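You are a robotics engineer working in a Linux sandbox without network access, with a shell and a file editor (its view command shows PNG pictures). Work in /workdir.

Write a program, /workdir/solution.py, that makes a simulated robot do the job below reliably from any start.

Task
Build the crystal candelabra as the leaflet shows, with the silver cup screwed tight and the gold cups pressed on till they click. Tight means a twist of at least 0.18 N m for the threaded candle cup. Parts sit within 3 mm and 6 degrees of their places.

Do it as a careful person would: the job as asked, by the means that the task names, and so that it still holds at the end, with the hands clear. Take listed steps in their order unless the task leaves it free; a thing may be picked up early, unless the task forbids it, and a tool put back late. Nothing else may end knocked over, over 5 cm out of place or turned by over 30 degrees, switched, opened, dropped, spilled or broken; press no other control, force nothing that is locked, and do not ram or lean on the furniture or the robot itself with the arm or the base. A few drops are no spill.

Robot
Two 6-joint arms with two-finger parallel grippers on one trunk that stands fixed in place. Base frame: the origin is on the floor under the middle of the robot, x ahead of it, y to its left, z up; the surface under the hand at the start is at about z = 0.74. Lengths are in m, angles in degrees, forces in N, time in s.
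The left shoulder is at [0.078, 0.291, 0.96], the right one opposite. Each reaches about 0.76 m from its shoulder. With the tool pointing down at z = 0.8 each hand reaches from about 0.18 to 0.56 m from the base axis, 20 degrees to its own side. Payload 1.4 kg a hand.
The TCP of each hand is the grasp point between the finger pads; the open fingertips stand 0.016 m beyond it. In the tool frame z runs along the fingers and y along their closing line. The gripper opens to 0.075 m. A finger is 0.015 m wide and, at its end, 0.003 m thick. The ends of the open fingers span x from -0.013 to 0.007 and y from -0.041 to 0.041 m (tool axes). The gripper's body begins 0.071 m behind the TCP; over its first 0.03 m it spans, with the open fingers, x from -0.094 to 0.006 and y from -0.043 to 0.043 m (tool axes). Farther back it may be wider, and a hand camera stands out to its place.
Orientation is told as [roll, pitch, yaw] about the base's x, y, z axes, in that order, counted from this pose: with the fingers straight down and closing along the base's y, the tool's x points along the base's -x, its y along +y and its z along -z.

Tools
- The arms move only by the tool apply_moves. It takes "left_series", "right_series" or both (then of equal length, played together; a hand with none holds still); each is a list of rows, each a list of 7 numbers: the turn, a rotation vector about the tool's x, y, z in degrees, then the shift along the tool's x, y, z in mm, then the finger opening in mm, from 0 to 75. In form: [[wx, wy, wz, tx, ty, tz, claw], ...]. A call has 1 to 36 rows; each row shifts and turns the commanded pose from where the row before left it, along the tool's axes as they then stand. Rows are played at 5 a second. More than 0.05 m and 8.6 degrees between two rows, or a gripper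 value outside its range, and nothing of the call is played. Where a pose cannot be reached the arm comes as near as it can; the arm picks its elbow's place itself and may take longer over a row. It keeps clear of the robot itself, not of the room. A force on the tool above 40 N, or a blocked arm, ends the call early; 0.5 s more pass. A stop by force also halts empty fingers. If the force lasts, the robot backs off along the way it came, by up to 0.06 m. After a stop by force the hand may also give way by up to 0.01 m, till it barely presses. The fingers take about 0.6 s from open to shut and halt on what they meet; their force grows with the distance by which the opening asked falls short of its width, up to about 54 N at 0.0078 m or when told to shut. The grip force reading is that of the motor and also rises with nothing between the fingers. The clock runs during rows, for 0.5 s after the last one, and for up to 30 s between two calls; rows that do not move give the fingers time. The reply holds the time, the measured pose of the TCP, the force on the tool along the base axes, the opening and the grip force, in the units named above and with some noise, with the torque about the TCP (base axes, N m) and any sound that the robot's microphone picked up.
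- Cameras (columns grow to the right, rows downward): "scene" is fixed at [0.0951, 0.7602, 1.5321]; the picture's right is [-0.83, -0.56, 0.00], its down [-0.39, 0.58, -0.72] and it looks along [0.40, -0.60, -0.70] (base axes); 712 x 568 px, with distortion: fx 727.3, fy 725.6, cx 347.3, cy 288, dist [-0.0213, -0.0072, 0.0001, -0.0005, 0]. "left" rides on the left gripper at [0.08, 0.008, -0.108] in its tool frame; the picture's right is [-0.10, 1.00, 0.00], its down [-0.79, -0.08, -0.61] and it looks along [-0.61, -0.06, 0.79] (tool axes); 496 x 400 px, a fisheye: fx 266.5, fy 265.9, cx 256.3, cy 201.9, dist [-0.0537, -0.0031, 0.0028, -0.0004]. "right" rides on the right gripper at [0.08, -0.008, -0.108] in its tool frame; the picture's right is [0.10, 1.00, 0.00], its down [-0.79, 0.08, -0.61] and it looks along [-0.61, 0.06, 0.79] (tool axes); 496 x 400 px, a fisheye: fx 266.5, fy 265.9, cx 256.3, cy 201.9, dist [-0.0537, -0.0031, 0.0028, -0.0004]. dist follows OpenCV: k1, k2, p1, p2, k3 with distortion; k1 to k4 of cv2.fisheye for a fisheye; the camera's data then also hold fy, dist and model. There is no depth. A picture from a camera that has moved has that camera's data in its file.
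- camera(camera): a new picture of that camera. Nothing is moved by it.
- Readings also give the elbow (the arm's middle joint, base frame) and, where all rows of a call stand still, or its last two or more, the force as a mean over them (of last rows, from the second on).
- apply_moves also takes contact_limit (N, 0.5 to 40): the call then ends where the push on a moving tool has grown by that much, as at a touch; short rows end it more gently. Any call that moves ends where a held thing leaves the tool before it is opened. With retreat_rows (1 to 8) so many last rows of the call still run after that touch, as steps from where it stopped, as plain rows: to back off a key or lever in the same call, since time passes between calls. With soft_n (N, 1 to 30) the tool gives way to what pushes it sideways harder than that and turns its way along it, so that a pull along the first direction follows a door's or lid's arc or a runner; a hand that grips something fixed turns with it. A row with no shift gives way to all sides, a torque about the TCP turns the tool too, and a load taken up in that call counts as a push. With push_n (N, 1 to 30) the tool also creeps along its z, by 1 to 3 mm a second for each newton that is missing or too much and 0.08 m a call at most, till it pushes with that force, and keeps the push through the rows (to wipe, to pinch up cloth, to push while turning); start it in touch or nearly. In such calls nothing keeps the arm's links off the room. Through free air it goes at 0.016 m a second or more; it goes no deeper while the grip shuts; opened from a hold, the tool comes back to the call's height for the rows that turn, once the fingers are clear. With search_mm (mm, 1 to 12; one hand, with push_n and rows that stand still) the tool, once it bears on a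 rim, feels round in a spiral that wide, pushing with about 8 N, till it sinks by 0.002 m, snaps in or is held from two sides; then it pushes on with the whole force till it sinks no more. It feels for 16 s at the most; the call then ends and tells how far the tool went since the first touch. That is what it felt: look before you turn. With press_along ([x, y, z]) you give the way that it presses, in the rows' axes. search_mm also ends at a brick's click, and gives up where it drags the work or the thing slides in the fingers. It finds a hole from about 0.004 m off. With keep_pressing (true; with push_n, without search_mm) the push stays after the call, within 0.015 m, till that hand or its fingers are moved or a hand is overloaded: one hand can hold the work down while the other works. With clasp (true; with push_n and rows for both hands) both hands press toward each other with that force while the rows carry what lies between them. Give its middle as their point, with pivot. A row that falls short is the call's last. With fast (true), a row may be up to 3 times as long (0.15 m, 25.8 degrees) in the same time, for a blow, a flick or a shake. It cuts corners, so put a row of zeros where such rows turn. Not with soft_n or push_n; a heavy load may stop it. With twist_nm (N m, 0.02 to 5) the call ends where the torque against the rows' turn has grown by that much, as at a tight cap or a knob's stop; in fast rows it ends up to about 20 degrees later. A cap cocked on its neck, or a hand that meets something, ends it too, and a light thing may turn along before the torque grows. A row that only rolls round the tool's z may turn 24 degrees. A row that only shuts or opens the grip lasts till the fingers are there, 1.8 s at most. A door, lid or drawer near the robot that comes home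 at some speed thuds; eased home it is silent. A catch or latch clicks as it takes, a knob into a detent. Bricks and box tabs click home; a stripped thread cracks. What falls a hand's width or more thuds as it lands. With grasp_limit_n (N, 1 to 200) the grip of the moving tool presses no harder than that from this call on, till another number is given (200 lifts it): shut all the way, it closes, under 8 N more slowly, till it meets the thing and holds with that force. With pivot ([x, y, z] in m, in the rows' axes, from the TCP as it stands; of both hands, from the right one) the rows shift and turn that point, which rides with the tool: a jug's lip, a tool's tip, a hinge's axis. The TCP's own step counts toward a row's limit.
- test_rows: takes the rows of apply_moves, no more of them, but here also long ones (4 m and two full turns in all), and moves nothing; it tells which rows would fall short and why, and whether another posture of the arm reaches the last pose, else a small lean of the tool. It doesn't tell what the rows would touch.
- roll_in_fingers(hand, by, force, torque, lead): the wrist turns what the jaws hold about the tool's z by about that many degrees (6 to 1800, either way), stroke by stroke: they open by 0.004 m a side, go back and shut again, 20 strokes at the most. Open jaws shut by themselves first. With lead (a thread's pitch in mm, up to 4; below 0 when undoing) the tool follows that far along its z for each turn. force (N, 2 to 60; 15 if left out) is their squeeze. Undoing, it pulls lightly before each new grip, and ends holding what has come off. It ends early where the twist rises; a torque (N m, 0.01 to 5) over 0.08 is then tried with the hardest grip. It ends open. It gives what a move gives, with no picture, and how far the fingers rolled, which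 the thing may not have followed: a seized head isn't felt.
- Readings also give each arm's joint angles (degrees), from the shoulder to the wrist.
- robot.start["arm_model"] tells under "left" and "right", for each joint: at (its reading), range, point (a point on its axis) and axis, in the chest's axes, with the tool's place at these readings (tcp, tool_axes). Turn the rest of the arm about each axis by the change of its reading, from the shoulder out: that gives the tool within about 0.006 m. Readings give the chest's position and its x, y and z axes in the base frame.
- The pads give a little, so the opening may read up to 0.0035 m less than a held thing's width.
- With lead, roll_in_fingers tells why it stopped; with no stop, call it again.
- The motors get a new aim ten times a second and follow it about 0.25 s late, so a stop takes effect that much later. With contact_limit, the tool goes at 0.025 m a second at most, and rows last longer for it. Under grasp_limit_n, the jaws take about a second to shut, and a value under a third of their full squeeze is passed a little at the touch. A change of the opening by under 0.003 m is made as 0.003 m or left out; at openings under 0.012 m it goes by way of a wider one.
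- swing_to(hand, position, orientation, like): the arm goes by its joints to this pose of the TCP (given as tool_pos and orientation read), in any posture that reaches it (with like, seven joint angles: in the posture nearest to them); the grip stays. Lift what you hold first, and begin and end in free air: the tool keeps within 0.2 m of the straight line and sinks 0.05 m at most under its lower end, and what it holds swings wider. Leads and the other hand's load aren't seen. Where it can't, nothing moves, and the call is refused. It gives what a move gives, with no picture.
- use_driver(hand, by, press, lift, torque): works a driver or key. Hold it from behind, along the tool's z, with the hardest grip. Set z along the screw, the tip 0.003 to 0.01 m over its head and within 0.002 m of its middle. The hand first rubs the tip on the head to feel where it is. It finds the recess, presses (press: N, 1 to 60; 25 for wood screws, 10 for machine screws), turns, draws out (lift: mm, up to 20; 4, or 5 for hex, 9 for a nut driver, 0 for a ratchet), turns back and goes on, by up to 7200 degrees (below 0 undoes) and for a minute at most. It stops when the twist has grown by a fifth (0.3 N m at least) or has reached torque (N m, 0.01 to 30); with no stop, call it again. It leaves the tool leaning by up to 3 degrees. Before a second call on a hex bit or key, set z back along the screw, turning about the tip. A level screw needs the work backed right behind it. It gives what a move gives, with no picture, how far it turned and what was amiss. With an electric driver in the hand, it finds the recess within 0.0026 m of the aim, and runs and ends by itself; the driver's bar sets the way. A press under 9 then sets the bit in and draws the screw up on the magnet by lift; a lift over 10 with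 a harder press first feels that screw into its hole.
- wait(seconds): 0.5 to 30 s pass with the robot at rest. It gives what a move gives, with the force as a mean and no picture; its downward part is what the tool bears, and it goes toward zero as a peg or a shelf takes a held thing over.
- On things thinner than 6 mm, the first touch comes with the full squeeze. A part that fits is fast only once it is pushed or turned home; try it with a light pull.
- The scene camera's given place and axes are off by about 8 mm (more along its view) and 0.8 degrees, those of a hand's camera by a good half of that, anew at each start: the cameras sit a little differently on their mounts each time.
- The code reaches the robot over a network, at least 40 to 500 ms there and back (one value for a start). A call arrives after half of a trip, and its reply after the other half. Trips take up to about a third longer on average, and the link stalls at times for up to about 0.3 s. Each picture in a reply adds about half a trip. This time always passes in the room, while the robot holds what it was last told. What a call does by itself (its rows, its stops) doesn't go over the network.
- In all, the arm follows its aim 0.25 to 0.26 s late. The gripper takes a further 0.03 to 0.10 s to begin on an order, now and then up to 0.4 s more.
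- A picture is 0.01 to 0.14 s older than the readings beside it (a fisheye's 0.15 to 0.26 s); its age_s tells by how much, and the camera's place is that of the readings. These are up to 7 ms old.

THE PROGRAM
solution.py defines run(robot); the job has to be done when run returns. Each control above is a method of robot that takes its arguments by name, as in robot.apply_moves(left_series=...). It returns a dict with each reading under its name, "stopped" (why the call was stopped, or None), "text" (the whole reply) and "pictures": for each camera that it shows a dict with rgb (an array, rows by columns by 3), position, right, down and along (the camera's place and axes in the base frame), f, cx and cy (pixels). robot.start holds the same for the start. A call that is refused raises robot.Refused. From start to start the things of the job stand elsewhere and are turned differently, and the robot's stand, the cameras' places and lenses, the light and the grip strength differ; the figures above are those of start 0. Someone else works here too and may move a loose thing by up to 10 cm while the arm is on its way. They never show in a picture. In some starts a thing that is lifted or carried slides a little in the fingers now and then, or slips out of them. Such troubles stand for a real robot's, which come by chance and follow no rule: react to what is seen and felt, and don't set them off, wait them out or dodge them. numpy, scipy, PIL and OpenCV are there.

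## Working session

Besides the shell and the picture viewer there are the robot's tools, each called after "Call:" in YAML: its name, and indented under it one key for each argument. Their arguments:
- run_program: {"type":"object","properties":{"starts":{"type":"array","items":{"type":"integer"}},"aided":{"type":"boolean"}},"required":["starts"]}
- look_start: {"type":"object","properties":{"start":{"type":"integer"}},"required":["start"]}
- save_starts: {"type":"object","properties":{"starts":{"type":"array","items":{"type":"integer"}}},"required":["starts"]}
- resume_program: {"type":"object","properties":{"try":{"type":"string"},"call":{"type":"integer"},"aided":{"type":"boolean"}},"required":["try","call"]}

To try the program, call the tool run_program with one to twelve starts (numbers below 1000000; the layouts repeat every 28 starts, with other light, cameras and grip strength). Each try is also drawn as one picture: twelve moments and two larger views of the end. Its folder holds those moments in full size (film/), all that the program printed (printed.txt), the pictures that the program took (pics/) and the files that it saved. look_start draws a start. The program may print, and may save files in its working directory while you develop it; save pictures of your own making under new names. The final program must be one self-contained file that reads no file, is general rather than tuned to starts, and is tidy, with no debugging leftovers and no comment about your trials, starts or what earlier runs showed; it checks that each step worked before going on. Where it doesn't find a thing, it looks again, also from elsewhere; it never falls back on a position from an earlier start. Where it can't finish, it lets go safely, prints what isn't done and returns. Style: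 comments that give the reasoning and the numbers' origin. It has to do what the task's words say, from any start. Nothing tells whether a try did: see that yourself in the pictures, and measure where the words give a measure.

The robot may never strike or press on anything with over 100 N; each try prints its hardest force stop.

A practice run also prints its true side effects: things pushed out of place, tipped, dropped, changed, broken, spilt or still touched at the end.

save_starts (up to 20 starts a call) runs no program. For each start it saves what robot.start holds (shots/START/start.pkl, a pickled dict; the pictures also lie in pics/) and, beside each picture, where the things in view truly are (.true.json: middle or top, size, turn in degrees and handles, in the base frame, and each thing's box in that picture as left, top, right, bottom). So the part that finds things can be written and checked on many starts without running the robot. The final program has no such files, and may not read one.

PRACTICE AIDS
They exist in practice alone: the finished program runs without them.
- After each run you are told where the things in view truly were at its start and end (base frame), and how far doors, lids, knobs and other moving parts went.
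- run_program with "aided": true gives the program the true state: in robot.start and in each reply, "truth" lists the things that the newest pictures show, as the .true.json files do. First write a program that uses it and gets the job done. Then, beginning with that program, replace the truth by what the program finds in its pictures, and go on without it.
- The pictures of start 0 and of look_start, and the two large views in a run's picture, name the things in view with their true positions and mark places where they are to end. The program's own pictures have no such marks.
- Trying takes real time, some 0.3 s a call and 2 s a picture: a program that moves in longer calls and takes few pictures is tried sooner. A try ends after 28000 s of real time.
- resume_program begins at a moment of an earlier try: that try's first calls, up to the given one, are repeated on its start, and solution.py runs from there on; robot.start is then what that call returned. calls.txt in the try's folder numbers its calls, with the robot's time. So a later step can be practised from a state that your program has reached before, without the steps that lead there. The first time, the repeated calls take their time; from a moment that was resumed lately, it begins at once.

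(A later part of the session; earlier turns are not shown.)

```bash
cd /workdir; cat src/66_seat.py
```

```text
# ======================================================================================
# Bringing parts to their seats
# ======================================================================================

# How far the fingers should lean from a part's axis when they seat it, and within how much (degrees): enough
# for the camera to see the part's lower end and for the wrist to stay within its range, but no more.
PITCHES = {FOOT: (36, 12), DROP: (15, 60), GOLD_CUP: (20, 25), SILVER_CUP: (20, 25), CANDLE: (45, 25)}
PLAY = {DROP: 1.5, CANDLE: 0.8}  # how near to its seat's middle a part is brought before it enters (mm); else 0.6
HANDOVER = 1.5  # what it costs to pass a part to the other hand
THREAD, NOTCH = 1.25 * MM, 7.5 * DEG  # the rod's pitch, and the steps in which the silver cup is turned
SCREWED = UP * 158.5 * MM  # where it bears on the dish
# The twist (N m) that has to be read at two notches in a row: 0.18 is asked for, and the joints' friction
# adds 0.1 or so. At 0.5 the foot turns on the table, which spares the thread.
TIGHT = 0.29
FROM_ABOVE = square_grip(HOLDS[SILVER_CUP][0], 0, (-2, 2), 0.0)  # the grip in which it is turned
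OFF_CUP = FROM_ABOVE.width + 14 * MM  # the opening at which the fingers swing back round it


class Seat:
    """Where a part belongs on its host (mm, host's frame), and the height at which it first engages."""

    def __init__(self, shape, host, place, top):
        self.shape, self.host, self.place, self.play = shape, host, np.array(place) * MM, PLAY.get(shape, 0.6) * MM
        self.mouth = np.r_[self.place[:2], top * MM]
        self.depth = self.mouth[2] - self.place[2]

    def entered(self):
        """The part far enough in to be let go; the cross arm points across the table."""
        return Body(self.shape, Pose(about(2, 90 * DEG), self.host.pose @ self.mouth - UP * min(self.depth, 12 * MM)))


def ways_to_put(arm, body, obstacles):
    """How an arm can hold a part at this end pose, cheapest first."""
    pitch, spread = PITCHES.get(body.shape, (30, 25))
    grips = [grip for grip in grips_of(body.shape) if grip.seats]
    costs = {grip: grip.cost + 0.5 * ((grip.pitch - pitch) / spread) ** 2 for grip in grips}
    return reaches(arm, body, {grip: cost for grip, cost in costs.items() if cost < 4}, obstacles, 4.0, putting=True)


class Fitter(Handler):
    """Seats parts under the eyes of both cameras."""

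    def plan(self, parts, target):
        """The cheapest way to bring one of these parts to a target, or None.

        That is its cost, the reach for the part and, if the other hand is to take over, that one's ways to put it.
        """
        def best():
            return min([cost for cost, _, _ in plans], default=np.inf)

        obstacles, plans = self.obstacles(), []
        puts = {arm: ways_to_put(arm, target, self.obstacles(but=parts)) for arm in self.arms.values()}
        for arm in puts:
            for part in parts:
                costs = {put.grip: put.cost for put in puts[arm]}
                plans += [(reach.cost, reach, None) for reach in reaches(arm, part, costs, obstacles)]
        for arm in puts if target.shape is not FOOT else ():
            least = HANDOVER + min([put.cost for put in puts[arm.other]], default=np.inf)
            costs = {grip: grip.cost for grip in grips_of(target.shape) if least < best()}
            takes = [reach for part in parts for reach in reaches(arm, part, costs, obstacles, 2.0)]
            for reach in sorted(takes, key=lambda reach: reach.cost)[:16]:
                if reach.cost + least + 0.2 < best():
                    # The hands are given more room than they need, since a grip never comes out just as planned.
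                    found = meetings(arm, reach.grip.tool, reach.grip.width, puts[arm.other][:40], 3.8 * MM)
                    plans += [(reach.cost + cost + HANDOVER, reach, puts[arm.other]) for cost, _, _ in found[:1]]
        return cheapest(plans)

    def present(self, arm, seat):
        """Hold the part over its seat, with the other hand's camera on the spot; False if this arm cannot."""
        actual = arm.grip._replace(tool=arm.in_hand.inv())
        put = cheapest(reaches(arm, seat.entered(), {actual: 0.0}, self.obstacles(), putting=True))
        if put:
            self.attempt = arm, arm.joints(put.tool)
            self.travel(arm, arm.joints(put.tool.shifted(put.way)))
            self.watch(arm, seat)
        return bool(put)

    def watch(self, arm, seat):
        """Put the other hand where it sees the seat's mouth from the side, square to this hand's line of sight."""
        spot = seat.host.pose @ seat.mouth
        own = unit(((arm.tool @ arm.model.mount).p - spot) * [1, 1, 0])

        def merit(out):
            return -4 * (out @ own + 0.35) ** 2 - 6 * (out[:, 2] - 0.35) ** 2

        spots = spot + np.array([(x, y, 3) for x in (-9, 9) for y in (-9, 9)]) * MM
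        way_down = arm.joints(arm.tool.shifted(-UP * np.linspace(0, 20 * MM + min(seat.depth, 90 * MM), 4)[1:, None]))
        later = [body for q in way_down if np.isfinite(q).all() for body in arm.bodies(q)]
        self.face(arm.other, spot, merit, (0.14, 0.26), arm.bodies() + self.parts, spots, later)

    def see_build(self, pictures, again=False):
        """Follow the work as a whole, which no single stray edge can lead astray."""
        whole = self.family(next(part for part in self.parts if part.shape is FOOT))
        # Its heights are known better than a picture tells them, so each look begins from a level stack.
        for part in whole:
            place = part.host.pose @ part.place if part.host else np.r_[part.pose.p[:2], TABLE]
            part.pose = Pose(swing(part.pose.axis, UP) @ part.pose.R, place)
        others, before = self.others(*whole), [part.pose for part in whole]
        search(Guess(whole, freedom(np.array([2, 2, 1]) * MM)), pictures, others)
        # In postures unlike those of the survey a camera can be off by more than a fit draws in. So the work is
        # put where the first camera sees it, and the second camera where it agrees with that.
        shift = displacement(whole, pictures[0], others)
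        for part in whole:
            part.pose = part.pose.shifted(shift)
        for picture in pictures[1:]:
            self.arms[picture.hand].nudge[3:] -= displacement(whole, picture, others)
            picture.place(self.arms[picture.hand].nudge)
        # The cross arm is loose on the rod until the silver cup clamps it.
        swinging = [self.family(part) for part in whole if part.shape is CROSS_ARM]
        guesses = [Guess([part for part in whole if part not in sum(swinging, [])], freedom(1 * MM))]
        for bodies in swinging:
            guesses.append(Guess(bodies, freedom(0.6 * MM, 0.7 * DEG, 2.5 * DEG), bodies[0].pose.p))
            search(guesses[1], pictures, self.others(*bodies))
        fit(guesses, pictures, others, reach=3, play=2)
        # What is where it should be scores 0.3 or more, and what is not there at all 0.12 at most.
        if swinging and guesses[1].score < 0.25 and not again:
            for part, pose in zip(whole, before):
                part.pose = pose
            self.find_swing(swinging[0][0], pictures)
            self.see_build(pictures, True)
        elif guesses[0].seen > 400 and max(guess.score for guess in guesses) < 0.12:
            self.miss(whole[0])
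            raise Surprise("the work is no longer where it was")
        elif swinging and guesses[1].seen > 1000 and guesses[1].score < 0.12:
            raise Trouble("the cross arm does not show on the rod")

    def find_swing(self, cross, pictures):
        """See how far the cross arm has been turned about the rod."""
        others = self.others(*self.family(cross))
        guesses = [Guess([Body(CROSS_ARM, cross.pose @ spun(angle * DEG))], freedom(1.5 * MM, 0, 2 * DEG), cross.pose.p)
                   for angle in range(-90, 90, 5)]
        best = max(guesses, key=lambda guess: search(guess, pictures, others, 300, 1.5))
        cross.pose = Pose(best.bodies[0].pose.R, cross.pose.p)

    def aim(self, arm, seat, host):
        """Look at the held part and its seat's mouth with both cameras; `host` is moved to where the mouth shows."""
        pictures, part = [self.picture(arm), self.picture(arm.other)], arm.held
        if host is None:
            self.see_build(pictures)
            self.see_held(arm, pictures)
            host = Body(seat.host.shape, seat.host.pose)
        held, mouth = self.held_guess(arm), Guess([host], freedom(0.7 * MM), host.pose @ seat.mouth, 35 * MM)
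        others = self.others(part, seat.host)
        search(held, pictures, others + [host])
        search(mouth, pictures, others + [part], 150)
        fit([held, mouth], pictures, others, reach=3, play=2)
        arm.in_hand, part.score = arm.tool.inv() @ part.pose, held.score
        if held.score < 0.18:
            arm.grip = arm.grip._replace(square=False)  # so that it is set down and taken anew
            raise Trouble(f"the {part} does not show where it should be in the fingers")
        return host

    def has_given_way(self, arm):
        """Whether the held part has swivelled or slid up in the fingers, as a blocked one may with hardly any lag."""
        part, before = arm.held, arm.held.pose.p
        pictures, guess, others = [self.picture(arm), self.picture(arm.other)], self.held_guess(arm), self.others(part)
        search(guess, pictures, others)
        fit([guess], pictures, others, reach=3, play=2)
        risen, part.pose = (part.pose.p - before)[2], guess.start[0]
        return risen > 3 * MM or guess.score < 0.55 * part.score

    def hold_at(self, arm, place, up=UP):
        """Bring the held part upright, with its lowest point to a place."""
        pose = arm.held.pose
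        goal = Pose(swing(pose.axis, up) @ pose.R, place) @ arm.in_hand.inv()
        if arm.model.slack(arm.joints(goal)) < 1 * DEG:
            raise Trouble(f"the {arm.hand} arm cannot hold the {arm.held} upright")
        arm.glide(goal)
        if norm(arm.held.pose.p - place) > 8 * MM:
            raise Trouble(f"the {arm.hand} arm is held back")

    def line_up(self, arm, seat, aside):
        """Bring the held part just above its seat's mouth; returns the host as the cameras see it there."""
        part, up = arm.held, seat.host.pose.axis
        host = self.aim(arm, seat, None)
        if norm((host.pose @ seat.mouth - part.middle)[:2]) > 20 * MM:
            raise Surprise(f"the place for the {part} is not where it was")
        self.hold_at(arm, host.pose @ seat.mouth + up * 6 * MM + aside, up)
        mouth = self.aim(arm, seat, host).pose @ seat.mouth + aside
        # Always coming down, so that friction holds the joints back the same way as in the entry.
        for rise in (4, 3, 2.5, 2):
            if norm((part.pose.p - mouth)[:2]) < seat.play:
                break
            self.hold_at(arm, mouth + up * rise * MM, up)
        return host

    def lower(self, arm, depth, step):
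        """Move the held part straight down; returns how far it fell short."""
        before = arm.held.pose.p
        arm.glide(arm.tool.shifted(-UP * depth), step)
        return depth - (before - arm.held.pose.p)[2]

    def enter(self, arm, seat):
        """Start the held part on its seat. A blocked part shows as lag, since the soft wrist gives first."""
        part, deep = arm.held, min(8 * MM, seat.depth - 1.5 * MM)
        # If it does not go in where the cameras show the seat, it is tried a little to each side: farther
        # along this hand's line of sight than across it, since only the other camera tells that.
        along = unit(((arm.tool @ arm.model.mount).p - part.middle) * [1, 1, 0]) * MM
        across = np.cross(along, UP)
        for aside in (0 * along, 0 * along, 2.5 * along, -2.5 * along, 1.2 * across, -1.2 * across):
            host = self.line_up(arm, seat, aside)
            mouth = host.pose @ seat.mouth
            # Asking for the same depth again adds a newton or two of push, which helps it down a chamfer.
            for depth in (3 * MM, deep, deep, deep):
                self.lower(arm, part.pose.p[2] - mouth[2] + depth, 2.5 * MM)
                gone = mouth[2] - part.pose.p[2]
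                if gone < 0.5 * MM or norm((part.pose.p - mouth)[:2]) > 3 * MM + seat.play:
                    break
                if depth == deep and gone > deep - 2.5 * MM:
                    if self.has_given_way(arm):
                        break
                    return host
            arm.relax()
            self.hold_at(arm, mouth + UP * 14 * MM)
        raise Trouble(f"the {part} does not go onto its place")

    def sink(self, arm, seat, host):
        """Take the part down as far as the hand has room to; it slides the rest."""
        depths = np.linspace(0, arm.held.pose.p[2] - (host.pose @ seat.place)[2], 40)
        q = arm.joints(arm.tool.shifted(-UP * depths[:, None]))
        ok = arm.model.slack(q) > 1 * DEG
        ok[ok] = arm.clearance(q[ok], self.obstacles(arm), arm.gap + SPARE / 2) > 2.5 * MM
        left = depths[max(0, np.argmin(np.r_[ok, False]) - 1)] - 1 * MM
        while left > 1 * MM:
            depth = min(left, 40 * MM)
            left -= depth
            if self.lower(arm, depth, 6 * MM) > 4 * MM:  # more than friction leaves of a move: it rests on something
                break

    def locate(self, part, seat, pictures):
        """Fit a part near its seat; returns the score, and the offset from the seat as the same pictures show that."""
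        part.host, part.built = None, False
        self.see_build(pictures)
        part.pose = Pose(swing(part.pose.axis, seat.host.pose.axis) @ part.pose.R, seat.host.pose @ seat.place)
        guess = Guess([part], freedom(np.array([1, 1, 2.5]) * MM, 2 * DEG, 3 * DEG * (part.shape is CROSS_ARM)))
        search(guess, pictures, self.others(part))
        host = Body(seat.host.shape, seat.host.pose)
        around = Guess([host], freedom(0.7 * MM), host.pose @ seat.place, 45 * MM)
        fit([guess, around], pictures, self.others(part, seat.host), play=2)
        return guess.score * min(guess.seen / 100, 1), part.pose.p - host.pose @ seat.place

    def sits(self, part, seat, pictures):
        """Whether the part shows in its seat, in these pictures or from two new sides; it is then taken as built.

        The cameras tell its place to 2 mm or so, and a part that has got that near slides home by its own weight.
        """
        for again in (False, True):
            score, off = self.locate(part, seat, self.view_build(part) if again else pictures)
            if score > 0.15 and norm(off) < 4 * MM:
                part.built, part.host, part.place = True, seat.host, seat.place
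                return True
        return False

    def view_build(self, part):
        """A picture of a part of the work by each hand, from its own side but where little hides the part."""
        dots, others = thin_out(part.dots(), 6 * MM), self.others(part)
        sides = unit(flat(np.arange(0, 360, 15) * DEG)[:, None] + UP * np.array([[0.1], [0.4], [0.8], [1.5]]))
        sides = sides.reshape(-1, 3)
        shown = np.array([1.01 - hidden(dots, part.middle + 0.25 * side, others).mean() for side in sides])
        shown /= shown.max()
        for arm in self.arms.values():
            wish = unit(np.array([-0.3, SIDE[arm.hand], 0.7]))
            self.face(arm, part.middle, lambda out: 6 * out @ wish + 9 * shown[(out @ sides.T).argmax(1)], (0.16, 0.3))
        return [self.picture(arm) for arm in self.arms.values()]

    def press(self, arm):
        """Push a gold cup straight down its peg until it clicks.

        That takes some 10 N; at about 21 N the foot would tip over its rim.
        """
        arm.set_claw(0, grasp_limit_n=45)  # so that the pads do not slide under that push
        tool, lag = arm.tool, arm.lag * [1, 1, 1, 1, 1, 0]
        for push in (4, 7, 10, 12, 14, 16, 18, 19.5):
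            if "snap" not in self.heard:
                tool = tool.shifted(UP * (arm.tool.p - tool.p)[2])
                arm.load = np.r_[UP * push, arm.in_hand.p]
                arm.play([arm.command(arm.joints(tool), arm.load).plus(lag)] * 3)
        arm.glide(arm.tool, load=NO_LOAD)
        arm.held.fast = "snap" in self.heard
        print("The gold cup has clicked." if arm.held.fast else "The gold cup has not clicked yet.")

    def press_again(self, cup):
        """Take a new grip on a gold cup that sits on its peg, and press it."""
        self.see_build(self.view_build(cup))
        puts = [put for arm in self.arms.values() for put in ways_to_put(arm, cup, self.obstacles(but=[cup]))]
        if not (put := cheapest(puts)):
            raise Trouble("no hand has room to press the gold cup")
        arm, self.heard = put.arm, ""
        arm.claw = put.opening
        self.travel(arm, arm.joints(put.tool.shifted(put.way)))
        arm.approach(put.tool, put.way, 6 * MM)
        if self.close_on(arm, cup, put.grip):
            self.press(arm)
        self.let_go(arm)
        self.back_off(arm)
        if not cup.fast:
            raise Trouble("the gold cup does not click")

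    def screw(self, cup):
        """Run the silver cup down its thread stroke by stroke, then tighten it."""
        obstacles = self.obstacles(but=[cup])
        ranges = [(arm, stroke_range(arm, cup, obstacles)) for arm in self.arms.values()]
        arm, tools = max(ranges, key=lambda choice: len(choice[1].p))
        if (count := len(tools.p)) < 5:
            raise Trouble("no hand has room to turn the silver cup")
        above = arm.joints(tools[:, None].shifted(UP * np.array([[32], [16]]) * MM))
        at = entry = int(np.argmin(strain(arm, above).sum(1) + 0.01 * np.arange(count)))  # where it can come and go
        self.park(arm.other)
        arm.claw = OFF_CUP
        self.travel(arm, above[at, 0])
        self.see_build([self.picture(arm)])
        tools = tools.shifted(cup.pose.p - (tools[0] @ FROM_ABOVE.tool.inv()).p)
        arm.approach(tools[at], UP * 32 * MM, 6 * MM)

        def turn_to(index, gripping=False, **options):
            """Turn the hand about the cup, and follow its thread down if gripping it; returns why that was stopped."""
            nonlocal at, tools
            steps = np.linspace(at, index, abs(index - at) + 1).astype(int)
            sinking = np.minimum((steps - at) * gripping * THREAD * NOTCH / (2 * math.pi), cup.place[2] - SCREWED[2])
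            line = arm.command(arm.joints(tools[steps].shifted(-UP * sinking[:, None])), NO_LOAD)
            stopped = arm.play([line[k] for k in [*range(len(steps)), -1, -1]], **options)
            at = int(np.argmin(norm(tools.R[:, :, 0] - arm.tool.R[:, 0]))) if stopped else index
            sunk = UP * sinking[np.argmin(np.abs(steps - at))]
            tools, cup.place, cup.pose = tools.shifted(-sunk), cup.place - sunk, cup.pose.shifted(-sunk)
            return stopped

        def regrip(index, force):
            arm.relax()
            arm.set_claw(OFF_CUP)
            turn_to(index)
            arm.set_claw(0, grasp_limit_n=force)
            if abs(arm.gap - FROM_ABOVE.width) > 5 * MM:
                raise Trouble(f"the fingers shut to {arm.gap / MM:.1f} mm on the silver cup")

        # It takes about 3.3 turns. Where the twist rises, it is tried notch by notch with the hardest grip.
        for _ in range(math.ceil(7 * 2 * math.pi / NOTCH / (count - 1))):
            regrip(0, 30)
            if turn_to(count - 1, True, twist_nm=0.12):
                regrip(max(0, count // 2 - 8), 200)
                twists = [0]
                while at < count - 1 and not turn_to(at + 1, True):
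                    twists.append(arm.reading("ft_torque")[2])
                    if min(twists[-2:]) > TIGHT:
                        print(f"The twist on the silver cup reads {twists[-1]:.2f} N m.")
                        arm.relax()
                        arm.set_claw(OFF_CUP)
                        turn_to(entry)
                        return self.back_off(arm)
        raise Trouble("the silver cup does not get tight")

    def tighten(self, cup):
        """Screw the silver cup on, and see that it has come down onto the dish."""
        self.screw(cup)
        seat = Seat(SILVER_CUP, cup.host, SCREWED / MM, ROD_TOP)
        _, off = self.locate(cup, seat, self.view_build(cup))
        cup.host, cup.built, cup.place = seat.host, True, seat.place
        if off[2] > 2.5 * MM:  # two turns short, which is more than the cameras can be wrong by
            cup.place = seat.place + UP * min(off[2], 4 * MM)
            raise Trouble("the silver cup is tight before it is down")
        cup.fast = True


def stroke_range(arm, cup, obstacles):
    """The longest run of tool poses round the cup, clockwise from above, that an arm can pass through."""
    tools = Pose(about(2, np.arange(32, -32, -1) * NOTCH), cup.pose.p) @ FROM_ABOVE.tool
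    q = arm.joints(tools)
    ok = (arm.model.slack(q) > 4 * DEG) & (arm.model.slack(arm.joints(tools.shifted(UP * 3 * MM))) > 3 * DEG)
    ok[ok] = arm.clearance(q[ok], obstacles, OFF_CUP) > 4 * MM
    runs, _ = ndimage.label(ok)
    return tools[np.nonzero(runs == 1 + np.argmax(np.bincount(runs, minlength=2)[1:]))[0]]
```

```bash
cd /workdir; cat src/64_handle.py
```

```text
# ======================================================================================
# Taking parts, passing them from hand to hand and setting them down
# ======================================================================================

SQUEEZE = {FOOT: 60, CROSS_ARM: 60}  # N; 20 holds any of the light parts
SPARE = 12 * MM  # by how much the fingers open to let a part go: 6 mm a side clears it in spite of the arm's errors
RUN_UP = 32 * MM  # from how far the second hand comes onto a part: twice what the fingertips stand beyond the TCP
# Places on the mat where a part may be set down.
SPARE_SPOTS = grid(np.arange(0.28, 0.58, 0.02), np.arange(-0.56, 0.57, 0.02), [0.0]).reshape(-1, 3)


def meetings(giver, tool, width, puts, least):
    """Ways for the other hand to take over a part that is held at `tool` (in the part's frame): cost, grip, tool pose.

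    The fingers of the two hands stay at least this far apart.
    """
    hand, found = Obstacles([body.dots() for body in gripper(giver.hand, tool, width + 2 * MM)]), []
    for put in puts:
        tools = spun(SPINS[::18] if put.part.shape is CROSS_ARM else SPINS) @ put.grip.tool
        clear = np.full(len(tools.p), 9 * MM)
        for back in np.array([0, 0.25, 0.55, 1]) * RUN_UP:
            bodies = gripper(giver.other.hand, tools.shifted(-tools.axis * back), put.grip.width + SPARE)
            for body, margin in zip(bodies, np.array([0, 0, 10, 10]) * MM):
                if len(live := np.nonzero(clear > least)[0]):
                    gaps = hand.gap(Body(body.shape, body.pose[live]), 9 * MM + margin) - margin
                    clear[live] = np.minimum(clear[live], gaps)
        costs = put.cost + 1.5 * crowding(clear, least)
        found += [(cost, put.grip, tools[k]) for k, cost in enumerate(costs) if np.isfinite(cost)]
    return sorted(found, key=lambda meeting: meeting[0])


class Handler(Surveyor):
    """Moves parts about."""

    def __init__(self, robot):
        super().__init__(robot)
        self.ghost = []  # the candelabra as it is going to stand
        self.leeway = 42 * MM  # how far the empty block may yet be drawn: it has to end within 50 mm of its place

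    def take(self, reach):
        """Pick a part up, looking on the way whether it is still there and where just."""
        arm, part, planned = reach.arm, reach.part, reach.part.pose
        gripped, self.attempt = reach.tool @ reach.grip.spot, (arm, arm.joints(reach.tool))

        def tool(offset):
            return reach.tool.shifted(part.pose @ planned.local(gripped) - gripped + UP * reach.lift + offset)

        # The first look is from higher up, where the hand would not meet a thing that has been moved.
        arm.claw, lookout = reach.opening, reach.way + UP * 60 * MM
        roomy = arm.has_room(arm.joints(tool(lookout)), self.obstacles(), 8 * MM)
        for offset in [lookout] * bool(roomy) + [reach.way]:
            self.travel(arm, arm.joints(tool(offset)))
            pictures = [self.picture(arm)]
            if self.mind_tall(pictures):
                raise Surprise("something tall has been moved")
            if self.confirm(part, pictures) is False:
                self.miss(part.host or part)
                raise Surprise(f"the {part} is no longer where it was")
        if norm(part.middle - planned @ part.shape.middle) > 7 * MM or norm(part.pose.minus(planned)[:3]) > 9 * DEG:
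            raise Surprise(f"the {part} does not lie quite as was thought")
        arm.approach(tool(0), reach.way)
        # On a slope the hand comes down while the fingers close, so that the lower one skims the table.
        for share in np.linspace(0, 1, 1 + math.ceil(reach.lift / (1.5 * MM)))[1:]:
            # Under 12 mm the gripper would first open wider.
            arm.claw = max(reach.opening + (reach.grip.width - reach.opening) * share, 12.5 * MM)
            arm.glide(tool(-UP * reach.lift * share))
        part.home = part.pose, part.host
        if not self.close_on(arm, part, reach.grip):
            self.lose(part)
            # A pinch that fails has at least turned the part, so the same posture may do next time.
            failure = Trouble if reach.grip.square else Surprise
            raise failure(f"the fingers shut to {arm.gap / MM:.1f} mm on the {part}")
        part.host = None
        up = arm.tool.shifted(UP * 30 * MM)
        arm.glide(up if arm.model.slack(arm.joints(up)) > 0 else arm.tool.shifted(reach.way), load=arm.weight())

    def close_on(self, arm, part, grip):
        """Shut the fingers; True if they hold the part as was meant."""
        arm.set_claw(0, grasp_limit_n=SQUEEZE.get(part.shape, 20))
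        # The opening reads up to 3.5 mm less than the part's width; in a pinch any part of it will do.
        if not (-4 * MM < arm.gap - grip.width < 2.5 * MM if grip.square else arm.gap > 4 * MM):
            return False
        held = arm.tool.inv() @ part.pose
        if arm.gap < grip.width + 10 * MM:
            # The pads square the part up and centre it.
            y, place = np.eye(3)[1], held @ grip.place
            across = held.R @ grip.tool.R[:, 1] if part.shape is CROSS_ARM else unit(y - held.axis * held.axis[1])
            if part.shape is CROSS_ARM:
                place = min([held @ (grip.place * [s, s, 1]) for s in (1, -1)], key=norm)
            held = held.turned(swing(across * np.sign(across[1]), y), place).shifted(-y * place[1])
        arm.held, arm.in_hand, arm.grip, arm.width = part, held, grip, arm.gap
        self.check_hands()
        return True

    def held_guess(self, arm, loose=1.0):
        """The part in the fingers can slide between the pads and swivel about the closing line."""
        sizes = np.r_[1 * DEG, 2 * DEG * loose, 1 * DEG, 1.5 * MM * loose, 0.7 * MM, 1.5 * MM * loose]
        return Guess([arm.held], np.kron(np.eye(2), arm.tool.R) * sizes, arm.tool @ arm.grip.spot)

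    def see_held(self, arm, pictures):
        """Find how the part sits in the fingers; if it does not show where it should, it may have slid far."""
        part, others, both = arm.held, self.others(arm.held), len(pictures) > 1
        # The hand's own camera (the first picture) tells little about how far off the part is. So the other
        # one counts double, and is tried at several distances.
        sight, pictures = unit(part.middle - (arm.tool @ arm.model.mount).p), pictures + pictures[1:]

        def attempt(farther, loose, count):
            part.pose = (arm.tool @ arm.in_hand).shifted(sight * farther * MM)
            search(self.held_guess(arm, loose), pictures, others, count)
            guess = self.held_guess(arm)
            fit([guess], pictures, others, play=2 if both else 0.3)
            return (guess.score - 0.13 - 0.015 * loose) * guess.seen, guess.score, part.pose

        finds = [attempt(farther, 1.5, 800) for farther in (0, 4, -4, 8)] if both else [attempt(0, 1, 600)]
        if max(score for _, score, _ in finds) < (0.4 if both else 0.25):
            finds.append(attempt(0, 4, 4000))
        _, _, part.pose = max(finds, key=lambda find: find[0])
        arm.in_hand = arm.tool.inv() @ part.pose

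    def let_go(self, arm):
        """Let what is under the part take its weight, and open the fingers."""
        if norm(arm.load[:3]) > 1:
            arm.glide(arm.tool, load=arm.weight(0))
        arm.held = None
        arm.set_claw(min(arm.gap + SPARE, WIDE_OPEN))

    def back_off(self, arm, far=35 * MM):
        """Draw the open hand out along whichever line leaves most room."""
        tool, obstacles = arm.tool, self.obstacles(arm)
        ways = ways_out(tool) * far
        q = arm.joints(tool.shifted(ways[:, None] * np.array([0.2, 0.45, 0.7, 1])[:, None]))
        reach, room = (arm.model.slack(q) > 0).all(1), np.full(len(ways), -1.0)
        clear = arm.clearance(q[reach].reshape(-1, 6), obstacles).reshape(-1, 4)
        room[reach] = np.log(np.maximum(clear / (0.1 * MM), 1)).sum(1)  # the narrowest places count most
        arm.glide(tool.shifted(ways[np.argmax(room)]), load=NO_LOAD)

    def meeting_place(self, giver, puts):
        """How the other hand can best take over: the giver's posture, the new grip, and its pose on the part."""
        taker, part, random, count = giver.other, giver.held, self.random, 40000
        options = meetings(giver, giver.in_hand.inv(), giver.gap, puts, 2.2 * MM)[:60]
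        if not options:
            raise Trouble(f"no room for a second hand on the {part}")
        # Try the part in many places and attitudes in front of the chest; low ones are better, should it fall.
        costs, grips, on_part = zip(*options)
        which = random.integers(len(options), size=count)
        place = random.uniform([0.3, -0.25, 0.84], [0.52, 0.25, 1.08], (count, 3))
        heading, (lean, bank) = random.normal(-SIDE[taker.hand] * 50, 40, count), random.uniform(0, 120, (2, count))
        tools = Pose(attitude(heading * DEG, lean * DEG, (2 * bank - 120) * DEG), place)
        takes, nears = taker.joints(tools), taker.joints(tools.shifted(-tools.axis * RUN_UP))
        gives = giver.joints(tools @ Pose.stack(on_part)[which].inv() @ giver.in_hand.inv())
        cost = (np.array(costs)[which] + 2 * strain(taker, takes) + 2 * strain(taker, nears) + strain(giver, gives)
                + 4 * place[:, 2] + 0.1 * np.nan_to_num(takes[:, 4:] ** 2 + gives[:, 4:] ** 2).sum(1)
                + 0.5 * np.nan_to_num(norm((gives - giver.q) * JOINT_LEVERS)))
        for built in self.parts:  # nor should it fall on the work
            cost += 0.2 * built.built * (norm(place[:, :2] - built.middle[:2]) < 0.09)
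        obstacles, order = self.obstacles(), np.argsort(cost)[:min(800, np.isfinite(cost).sum())]
        clear = np.minimum(taker.clearance(nears[order], obstacles),
                           giver.clearance(gives[order], obstacles, cargo=giver.cargo))
        for k in order[clear > 25 * MM]:
            links = Obstacles([body.dots() for body in giver.bodies(gives[k])[4:]])
            if taker.clearance(np.array([takes[k], nears[k]]), links).min() > 20 * MM:
                return gives[k], grips[which[k]], on_part[which[k]]
        raise Trouble(f"no place to hand the {part} over")

    def hand_over(self, giver, puts):
        """Pass the held part to the other hand, which takes it with the grip of one of `puts`."""
        taker, part = giver.other, giver.held
        posture, grip, local = self.meeting_place(giver, puts)
        self.travel(giver, posture)
        taker.claw, tool = grip.width + SPARE, part.pose @ local
        self.travel(taker, taker.joints(tool.shifted(-tool.axis * RUN_UP)))
        self.see_held(giver, [self.picture(giver), self.picture(taker)])
        tool = part.pose @ local
        taker.approach(tool, -tool.axis * RUN_UP)
        if not self.close_on(taker, part, grip):
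            raise Trouble(f"the second hand shut to {taker.gap / MM:.1f} mm on the {part}")
        giver.held = None
        giver.set_claw(giver.gap + 10 * MM)
        self.back_off(giver)
        taker.glide(taker.tool, load=taker.weight())
        self.see_held(taker, [self.picture(taker), self.picture(giver)])

    def carry(self, arm, tool):
        """Bring the held part to a pose just over the table: on a straight line and low if there is room."""
        obstacles = self.obstacles()
        for lift in np.array([0, 35, 60]) * MM:
            corners = [arm.tool, arm.tool.shifted(UP * lift), tool.shifted(UP * (lift + 25 * MM))]
            q = np.concatenate([arm.line(a, b) for a, b in zip(corners, corners[1:])])
            if arm.has_room(q[len(q) // 10:], obstacles, 8 * MM) and arm.has_room(q, obstacles, 1.5 * MM):
                self.make_way(arm, q)
                for corner in corners[1 + (not lift):]:
                    arm.glide(corner, 20 * MM)
                break
        else:
            self.travel(arm, arm.joints(tool.shifted(UP * 30 * MM)))
        try:
            arm.come_to(tool, 6 * MM, 1.5 * MM, 3)
        except Blocked:  # a part that sits awry in the fingers touches down early
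            if norm(tool.p - arm.tool.p) > 20 * MM:
                raise
            arm.relax()

    def spot_costs(self, arm):
        """How well suited each spare spot is for the held part: in the open, in easy reach, not far to go."""
        bodies = self.others(arm.held) + self.ghost
        dots = thin_out(np.concatenate([self.clutter] + [body.dots() for body in bodies]), 12 * MM)
        # A leaning hand needs the more room beside a thing the taller that is.
        room = (cdist(SPARE_SPOTS[:, :2], dots[:, :2]) - np.minimum(0.6 * (dots[:, 2] - TABLE), 60 * MM)).min(1)
        room -= min(arm.held.shape.radius, 40 * MM)
        return (4 * np.maximum(1 - room / (50 * MM), 0) ** 2 + ((from_shoulder(SPARE_SPOTS) - 0.38) / 0.12) ** 2
                + 2 * norm((SPARE_SPOTS - arm.held.middle)[:, :2]))

    def set_down(self, arm, rests=None, site=None, askew=0):
        """Put the held part on the table, at a site or a spare spot, resting in one of the given ways or as it can."""
        part, random, count = arm.held, self.random, 20000
        if rests is None:
            tilts = [tilt + askew for tilt in RESTS[part.shape] if tilt in (0, *LAID_OUT[part.shape])]
            rests = [resting(part.shape, tilt * DEG, 0) @ spun(spin)
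                     for tilt in tilts for spin in (SPINS if tilt else [0])]
        spots, cost = (SPARE_SPOTS, self.spot_costs(arm)) if site is None else (site[None] * [1, 1, 0], np.zeros(1))
        which = random.choice(np.argsort(cost)[:150], count)
        poses = Pose(about(2, random.uniform(0, 2 * math.pi, count)), spots[which])
        poses = poses @ Pose.stack(rests)[random.integers(len(rests), size=count)]
        tools, opening = poses @ arm.in_hand.inv(), np.full(count, min(arm.gap + SPARE, WIDE_OPEN))
        lift = np.maximum(FLOOR - finger_height(tools, opening), 0.5 * MM)
        trip = np.nan_to_num(norm((arm.joints(tools) - arm.q) * JOINT_LEVERS))
        cost = cost[which] + (lift / (4 * MM)) ** 2 + 0.5 * trip  # by `lift` it would have to fall
        obstacles, tools = self.obstacles(), tools.shifted(UP * lift[:, None])
        if site is None:
            some = np.argsort(cost + strain(arm, arm.joints(tools)))[:1500]
            cost[np.setdiff1d(np.arange(count), some)] = np.inf
            gaps = self.obstacles(more=self.ghost).gap(Body(part.shape, poses[some]), 20 * MM)
            cost[some] += crowding(gaps - 11 * MM)
        best = ranked(arm, tools, cost, opening, obstacles, putting=True)
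        if not best and site is None and askew < 60:  # it sits awry in the fingers, so just an edge is to touch
            return self.set_down(arm, askew=askew + 20)
        if not best:
            raise Trouble(f"no room to set the {part} down")
        _, k, _ = best[0]
        self.attempt = arm, arm.joints(tools[k])
        self.carry(arm, tools[k])
        self.let_go(arm)
        part.pose = poses[k].shifted((part.middle - poses[k] @ part.shape.middle) * [1, 1, 0])
        self.back_off(arm)
        if site is None:  # it may roll
            part.home = part.pose, None
            self.lose(part)

    def easiest(self, part, obstacles):
        """The cheapest square grip of either hand on a part, if there is one."""
        costs = {grip: grip.cost for grip in grips_of(part.shape)}
        return cheapest(reach for arm in self.arms.values() for reach in reaches(arm, part, costs, obstacles))

    def draw_block(self, block, shift):
        """Grip the empty block across its top and slide it; False if no hand can.

        It slides under some 3 N, for which the soft wrist gives about 10 mm of the shift.
        """
        obstacles, options = self.obstacles(), []
        heading, lean, bank, along = self.random.uniform([-180, 0, -180, -35], [180, 45, 180, 35], (100000, 4)).T
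        tools = Pose(attitude(heading * DEG, lean * DEG, bank * DEG), block.pose @ (along[:, None] * [MM, 0, 0]))
        tools = tools.shifted(UP * 52 * MM)[np.abs(tools.R[:, :, 1] @ block.pose.R[:, 0]) < math.sin(4 * DEG)]
        # Near its middle it does not turn, and the pads hold it on a slope of 30 degrees or so.
        cost = (block.pose.local(tools.p)[:, 0] / (30 * MM)) ** 2 + (tools.R[:, 2, 1] / math.sin(20 * DEG)) ** 2
        for arm in self.arms.values():
            ends = arm.joints(tools.shifted(shift))
            total = cost + strain(arm, ends)
            live = np.isfinite(total)
            total[live] += crowding(arm.clearance(ends[live], self.obstacles(but=[block]), WIDE_OPEN, within=9 * MM))
            options += [(*found, arm) for found in ranked(arm, tools, total, np.full(len(cost), WIDE_OPEN), obstacles)]
        if not options:
            return False
        _, k, way, arm = cheapest(options)
        arm.claw, self.attempt = WIDE_OPEN, (arm, arm.joints(tools[k]))
        self.travel(arm, arm.joints(tools[k].shifted(way)))
        arm.approach(tools[k], way)
        arm.set_claw(0, grasp_limit_n=20)
        if not 38 * MM < arm.gap < 58 * MM:  # it is 44 mm wide, and more on a slope
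            raise Trouble(f"the fingers shut to {arm.gap / MM:.1f} mm on the {block}")
        before, self.leeway = arm.tool, self.leeway - norm(shift)
        arm.glide(before.shifted(shift), 4 * MM)
        arm.relax()
        block.pose = block.pose.shifted((arm.tool.p - before.p) * [1, 1, 0])
        arm.set_claw(WIDE_OPEN)
        self.back_off(arm)
        self.look_near(block.middle)
        return True

    def uncover(self, part):
        """Make room for a hand over a part that lies close behind the empty block; True if anything was moved."""
        met = []
        for block in [other for other in self.parts if other.shape is EMPTY_BLOCK]:
            forth = -block.pose.R[:, 1] * np.sign(block.pose.R[0, 1])
            if (block.middle - part.middle) @ forth > 22 * MM and block.distance(part.dots()).min() < 60 * MM:
                for far in np.arange(self.leeway, 22 * MM, -5 * MM):
                    end = Body(EMPTY_BLOCK, block.pose.shifted(forth * far))
                    met = [body for body in self.others(block) + self.ghost[:1] if end.distance(body.dots()).min() < 0]
                    if not met and end.distance(self.clutter).min(initial=1) > 0:
                        return self.draw_block(block, forth * far)
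        return any(self.fetch(other) for other in met if other.shape in PINCHES)

    def fetch(self, part):
        """Move a part that lies awkwardly, or in the way, to a spare spot; False if no hand can get hold of it."""
        obstacles = self.obstacles()
        reach = self.easiest(part, obstacles)
        if part.shape in PINCHES and (not reach or reach.cost > 2.5):
            near = min(self.arms.values(), key=lambda arm: norm(arm.model.base.p - part.middle))
            reach = cheapest([reach, pinch(near, part, obstacles, self.random)])
        # From this cost on, only the very ends of the pads would bear on the part.
        if (not reach or reach.cost > 2.8) and self.uncover(part):
            return part in self.lost or self.fetch(part)
        if not reach:
            return False
        self.take(reach)
        # It is put down just as it lay, so it does not matter how exactly it sits in the fingers.
        lay = part.pose.shifted(np.r_[-part.middle[:2], (reach.tool.p - reach.arm.tool.p)[2]])
        self.set_down(reach.arm, None if part.home[1] else [lay])
        self.restock([part.middle])
        return True
```

View /workdir/runs/063_start1007/film.png

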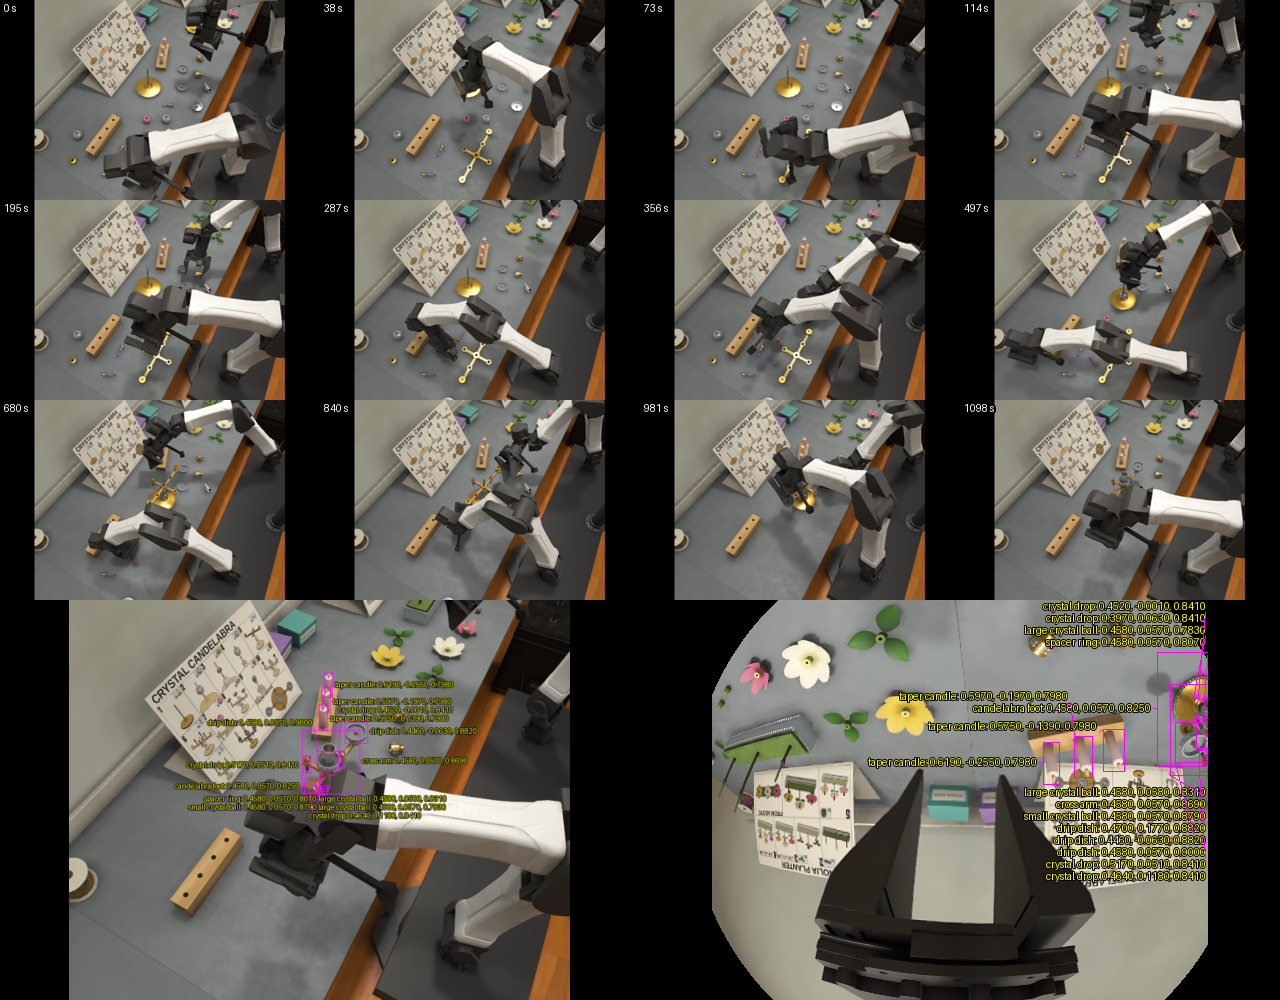

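```bash
cd /workdir; head -c 600 runs/063_start1007/calls.txt; echo; wc -l runs/063_start1007/calls.txt; ls runs/063_start1007/pics | wc -l; ls runs/063_start1007/pics | head -8; awk '{print substr($0,1,150)}' runs/063_start1007/calls.txt | grep -n "grasp_limit" | head -30
```

```text
1 2.4 s apply_moves
2 4.7 s apply_moves
3 5.7 s wait
4 5.8 s camera
5 8.3 s apply_moves
6 9.4 s wait
7 9.4 s camera
8 11.3 s apply_moves
9 12.4 s wait
10 12.5 s camera
11 15.3 s apply_moves
12 16.4 s wait
13 16.5 s camera
14 20.2 s apply_moves
15 21.2 s wait
16 21.3 s camera
17 25.2 s apply_moves
18 26.3 s wait
19 26.4 s camera
20 30.5 s apply_moves
21 31.6 s wait
22 31.6 s camera
23 33.9 s apply_moves
24 35.0 s wait
25 35.1 s camera
26 37.8 s apply_moves
27 38.8 s wait
28 38.9 s camera
29 40.6 s apply_moves
30 41.7 s wait
31 41.8 s camera
32 43.9 s apply_moves
33 45.0 s wait
34 45.0 s camera

766 runs/063_start1007/calls.txt
444
000_left.json
000_left.png
000_right.json
000_right.png
000_scene.json
000_scene.png
005_left.json
005_left.png
```

```bash
cd /workdir; cat src/62_survey.py
```

```text
# ======================================================================================
# Taking stock of the table, and looking again for what is missed
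# ======================================================================================

# Postures of the left arm (degrees; the right one mirrors them) from which its camera covers its half
# of the table. They were picked to tell as much as can be about the arm's errors, with the hand above
# z = 0.95 (the rod ends at 0.91) and short of the leaflet.
SURVEY = np.array([(-9, -10, 25, 68, 3, -22), (-34, 19, -6, 78, 33, -92), (-30, 33, -30, 72, 14, -106),
                   (8, 49, -48, 67, -1, -110), (-25, 5, 16, 79, -25, -101), (-40, 5, 25, 10, 15, -60),
                   (29, 28, -20, 77, 3, -39), (-4, 22, -10, 78, 0, -26), (-19, 18, -7, 62, 3, 20),
                   (-27, 30, -25, 77, -1, 37), (-45, 12, 5, 30, -5, 10), (-7, 17, 4, 78, 24, 65),
                   (2, 27, -20, 78, 0, 60), (-29, 51, -52, 48, -2, 110), (1, 42, -38, 56, -1, 110),
                   (33, 28, -22, 70, -23, 89), (37, 7, 10, 65, -36, 77), (41, -33, 41, 59, -23, 46),
                   (30, -15, 45, 10, -45, 50)]) * DEG
# What lies on the table, large things first; the tilts (degrees) in which each is laid out, and those in which it
# can also come to rest after a fall. They follow from the sections.
LARGE = {FOOT: 1, CROSS_ARM: 1, EMPTY_BLOCK: 1, CANDLE_BLOCK: 1}
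SMALL = {SMALL_BALL: 1, LARGE_BALL: 2, DISH: 3, DROP: 4, RING: 1, GOLD_CUP: 2, SILVER_CUP: 1}
LAID_OUT = {shape: (0,) for shape in COLOURS} | {DROP: (84.5,), GOLD_CUP: (90,), SILVER_CUP: (90, 74), CANDLE: (90,)}
FALLEN = {DISH: (180,), SMALL_BALL: (81, 47), LARGE_BALL: (75, 43), RING: (90,), GOLD_CUP: (67, 0, 180),
          SILVER_CUP: (0, 180), CANDLE: (0,)}
RESTS = {shape: tilts + FALLEN.get(shape, ()) for shape, tilts in LAID_OUT.items()}
# A find's merit is the score of its fit (less if under 300 pixels of edge show), with some credit for its colours.
# The right thing gets 0.2 to 0.8, a wrong one seldom over 0.15; a likely find is only accepted from close by.
SURE, LIKELY = 0.22, 0.14
LOOKALIKE = {RING: GOLD_CUP, GOLD_CUP: RING}  # alike in colour and width; only the better fit tells them apart


def overlap(a, b):
    return norm(a.middle - b.middle) < 10 * MM or b.distance(a.dots()).min() < -2.5 * MM


def likeliest(doubts):
    """The three best of some spots with merits."""
    return [spot for _, spot in sorted(doubts, key=lambda doubt: -doubt[0])[:3]]


class Surveyor(Rig):
    """Finds things."""

    def __init__(self, robot):
        super().__init__(robot)
        self.barred = False  # the cells of a chart that lie under wide things other than the kit's

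    def look_round(self):
        """Pictures of the whole table."""
        pictures = []
        for arm in self.arms.values():
            self.park(arm.other)
            arm.claw = WIDE_OPEN
            for posture in SURVEY * np.where([1, 0, 0, 0, 1, 1], SIDE[arm.hand], 1):
                if not self.parts or arm.has_room(posture, self.obstacles(arm), 20 * MM):
                    self.travel(arm, posture)
                    pictures.append(self.picture(arm))
        self.park(arm)
        return pictures

    def look_at(self, spot):
        """Steep pictures of a spot on the table from three sides."""
        arm, pictures = self.arms["left" if spot[1] > 0 else "right"], []
        self.park(arm.other)
        for heading in np.array([-60, 180, 60]) * DEG:
            wish = unit(UP + 0.45 * flat(heading))
            self.face(arm, spot * [1, 1, 0] + UP * TABLE, lambda out: 12 * out @ wish, (0.21, 0.45))
            pictures.append(self.picture(arm))
        return pictures

    def confirm(self, part, pictures, edge=70):
        """Fit a resting part where it was: True if it is there, False if not, None if too few pixels of edge show."""
        family = self.family(part)
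        others, close = self.others(*family), min(norm(picture.camera.p - part.middle) for picture in pictures) < 0.35
        # A part that has been missed before and found again may just show badly from where the hand looks.
        least = max(0.45 * min(part.score, 0.45) * 0.75**part.misses, 0.11)
        guess = on_table(family, 3 * MM, 4 * DEG)
        search(guess, pictures, others, 800, 1.5)
        fit([guess], pictures, others)
        there = bool(guess.score > least) if guess.seen > edge * len(pictures) else None
        if not (there and close):  # from far away the place is told no better than it is known
            guess.set(0 * guess.state)
        return there

    def miss(self, part):
        """Count a part as lost because it does not show where it was."""
        part.home, part.misses = (part.pose, part.host), part.misses + 1
        self.lose(part)

    def mind_tall(self, pictures):
        """Miss the tall things that these pictures show to be gone; returns them."""
        tall = [part for part in self.parts if part.shape in TALL and not part.built]
        gone = [part for part in tall if self.confirm(part, pictures, 200) is False]
        for part in gone:
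            self.miss(part)
        return gone

    def find(self, chart, rests, rise=0.0):
        """Put lost things where the chart shows them; returns the spots in doubt, with their merits.

        `rests` maps the shapes to their tilts, and `rise` is how far the table's height may be off. All shapes
        compete for each spot, the best fit first. What is then still missing gets a second round on the rest.
        """
        finds, tried, doubts = [], set(), []
        for _ in range(2):
            wanted = collections.Counter(part.shape for part in self.lost)
            for shape in [shape for shape in rests if wanted[shape] or wanted[LOOKALIKE.get(shape)]]:
                seeds = [(*seed, tilt) for tilt in rests[shape] for seed in chart.seeds(shape, tilt, wanted[shape] + 4)]
                for strength, poses, tilt in seeds:
                    key = (shape, tilt, *np.round(poses[0] @ shape.middle, 2))
                    if key not in tried and strength > 0.5 * max(seed[0] for seed in seeds):
                        guess = try_poses(shape, poses, chart.pictures, self.parts, rise)
                        # A ball that lies aslant looks much like an upright one, and is much rarer.
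                        merit = guess.score * min(guess.seen / 300, 1) * (1 if tilt in LAID_OUT[shape] else 0.85)
                        merit += 0.3 * (min(strength, 0.8) - 0.6)
                        finds.append((merit, guess.score, guess.bodies[0]))
                        tried.add(key)
            taken, doubts = list(self.parts), []
            for merit, score, body in sorted(finds, key=lambda find: -find[0]):
                if any(overlap(body, other) for other in taken):
                    continue
                taken.append(body)
                close = all(norm(picture.camera.p - body.middle) < 0.34 for picture in chart.pictures)
                alike = [part for part in self.lost if part.shape is body.shape]
                for part in sorted(alike, key=lambda part: norm(part.middle - body.middle) if part.pose else 1)[:1]:
                    if merit > (LIKELY if close else SURE):
                        part.score = score
                        self.regain(part, body.pose)
                        chart.erase(body)
                    else:
                        doubts.append((merit, body.middle))
        return doubts

    def seek(self, pictures):
        """Look for all that is lost in these pictures, however it may lie; returns the spots in doubt."""
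        chart = Chart(pictures, self.parts, self.barred)
        for part in self.parts:
            chart.erase(part, 3 * MM)
        return likeliest(self.find(chart, RESTS))

    def look_near(self, spot):
        """See what has changed round a spot."""
        def check(borne):
            near = [part for part in self.parts if not part.built and norm((part.middle - spot)[:2]) < 0.12]
            for part in near:
                if bool(part.host) == borne and self.confirm(part, pictures) is False:
                    self.miss(part)

        pictures = self.look_at(spot)
        check(borne=False)
        self.seek(pictures)
        for part in [part for part in self.lost if part.home and norm((part.home[0].p - spot)[:2]) < 0.15]:
            self.try_home(part, pictures)
        check(borne=True)  # only now is it known where the candles' block stands

    def try_home(self, part, pictures):
        """See whether a lost part is just where it was last at rest."""
        (pose, host), last = part.home, part.pose
        taken = any(overlap(Body(part.shape, pose), other) for other in self.others(host))
        self.regain(part, pose, host)
        if not (there := not taken and self.confirm(part, pictures)):
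            self.lose(part)
            part.pose, part.home = last, part.home if there is None else None

    def restock(self, spots, thorough=True):
        """Find what is lost: round these spots, then all over the table, then where a small part may hide."""
        for spot in spots:
            if self.lost:
                self.look_near(spot)
        if self.lost and thorough:
            self.restock(self.seek(self.look_round()) + self.nooks(), False)

    def nooks(self):
        """Spots beside the large things, behind which a small one may hide."""
        return [part.pose @ (end * part.shape.hull.max(0) * [1.2, 0, 0])
                for part in self.parts if part.shape in (EMPTY_BLOCK, CANDLE_BLOCK, FOOT) for end in (1, -1)]

    def level(self, pictures):
        """Turn and lift the arms' frame so that the things found stand on a level table at its stated height."""
        parts = [part for part in self.parts if not part.host]
        if not parts:
            raise Trouble("nothing of the kit is to be seen")
        places, heights = np.array([part.middle for part in parts]), np.array([height(part) for part in parts])
        middle = places.mean(0)
        slopes = np.c_[places[:, 1] - middle[1], middle[0] - places[:, 0], np.ones(len(parts))]
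        *tilt, lift = np.linalg.solve(slopes.T @ slopes + np.diag([0.003, 0.003, 0]), -slopes.T @ heights)
        move = placed(0 * UP).turned(turn(np.r_[tilt, 0]), middle).shifted(UP * lift)
        for arm in self.arms.values():
            base = move @ arm.model.base
            arm.model.set(np.r_[arm.model.errors[:18], rotvec(base.R), base.p - arm.model.stated.p])
        for picture in pictures:
            picture.camera, picture.tool = move @ picture.camera, move @ picture.tool
            picture.others = [Body(body.shape, move @ body.pose) for body in picture.others]
        for part in self.parts:
            part.pose = part.pose.shifted(move @ part.middle - part.middle)

    def take_stock(self, pictures):
        """Find the kit, and what else is in the way; returns the spots in doubt."""
        self.lost = [Part(shape) for shape, count in {**LARGE, **SMALL}.items() for _ in range(count)]
        block = next(part for part in self.lost if part.shape is CANDLE_BLOCK)
        block.riders = [(Part(CANDLE, host=block), placed(hole * MM)) for hole in CANDLE_HOLES]
        doubts = []
        for shapes, rise in ((LARGE, 4 * MM), (SMALL, 1.5 * MM)):
            doubts += self.find(Chart(pictures, self.parts), {shape: LAID_OUT[shape] for shape in shapes}, rise)
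            self.level(pictures)
        for part in self.parts:
            part.pose = part.pose.shifted(UP * (CANDLE_HOLES[0, 2] * MM * bool(part.host) - height(part)))
            guess, others = on_table([part], 1.5 * MM, 2 * DEG), self.others(part)
            fit([guess], best_views(part, pictures, others, 8), others)
            part.score = guess.score
        chart = Chart(pictures, self.parts)
        for part in self.parts:
            chart.erase(part)
        self.clutter, self.barred = chart.clutter(), chart.wide()
        return likeliest(doubts)

    def survey(self):
        """Calibrate both arms on pictures of the whole table and find the kit in them; returns spots to look at."""
        self.parts, self.lost = [], []
        # Until the table has been seen, anything may stand on it as high as the rod, or as the leaflet at the back.
        across = np.arange(-0.75, 0.75, 0.015)
        self.clutter = np.r_[grid(np.arange(0.2, 0.71, 0.015), across, [0.915]).reshape(-1, 3),
                             grid([0.70], across, np.arange(0.93, 1.1, 0.015)).reshape(-1, 3)]
        pictures, calibration = self.look_round(), Calibration({hand: arm.model for hand, arm in self.arms.items()})
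        for picture in pictures:
            calibration.add(picture)
        calibration.solve()
        doubts = self.take_stock(pictures)
        # The chart goes by the majority of the pictures, so what has been moved of late shows only in the last ones.
        return [part.middle for part in self.mind_tall(pictures[-8:])] + doubts + self.nooks()
```

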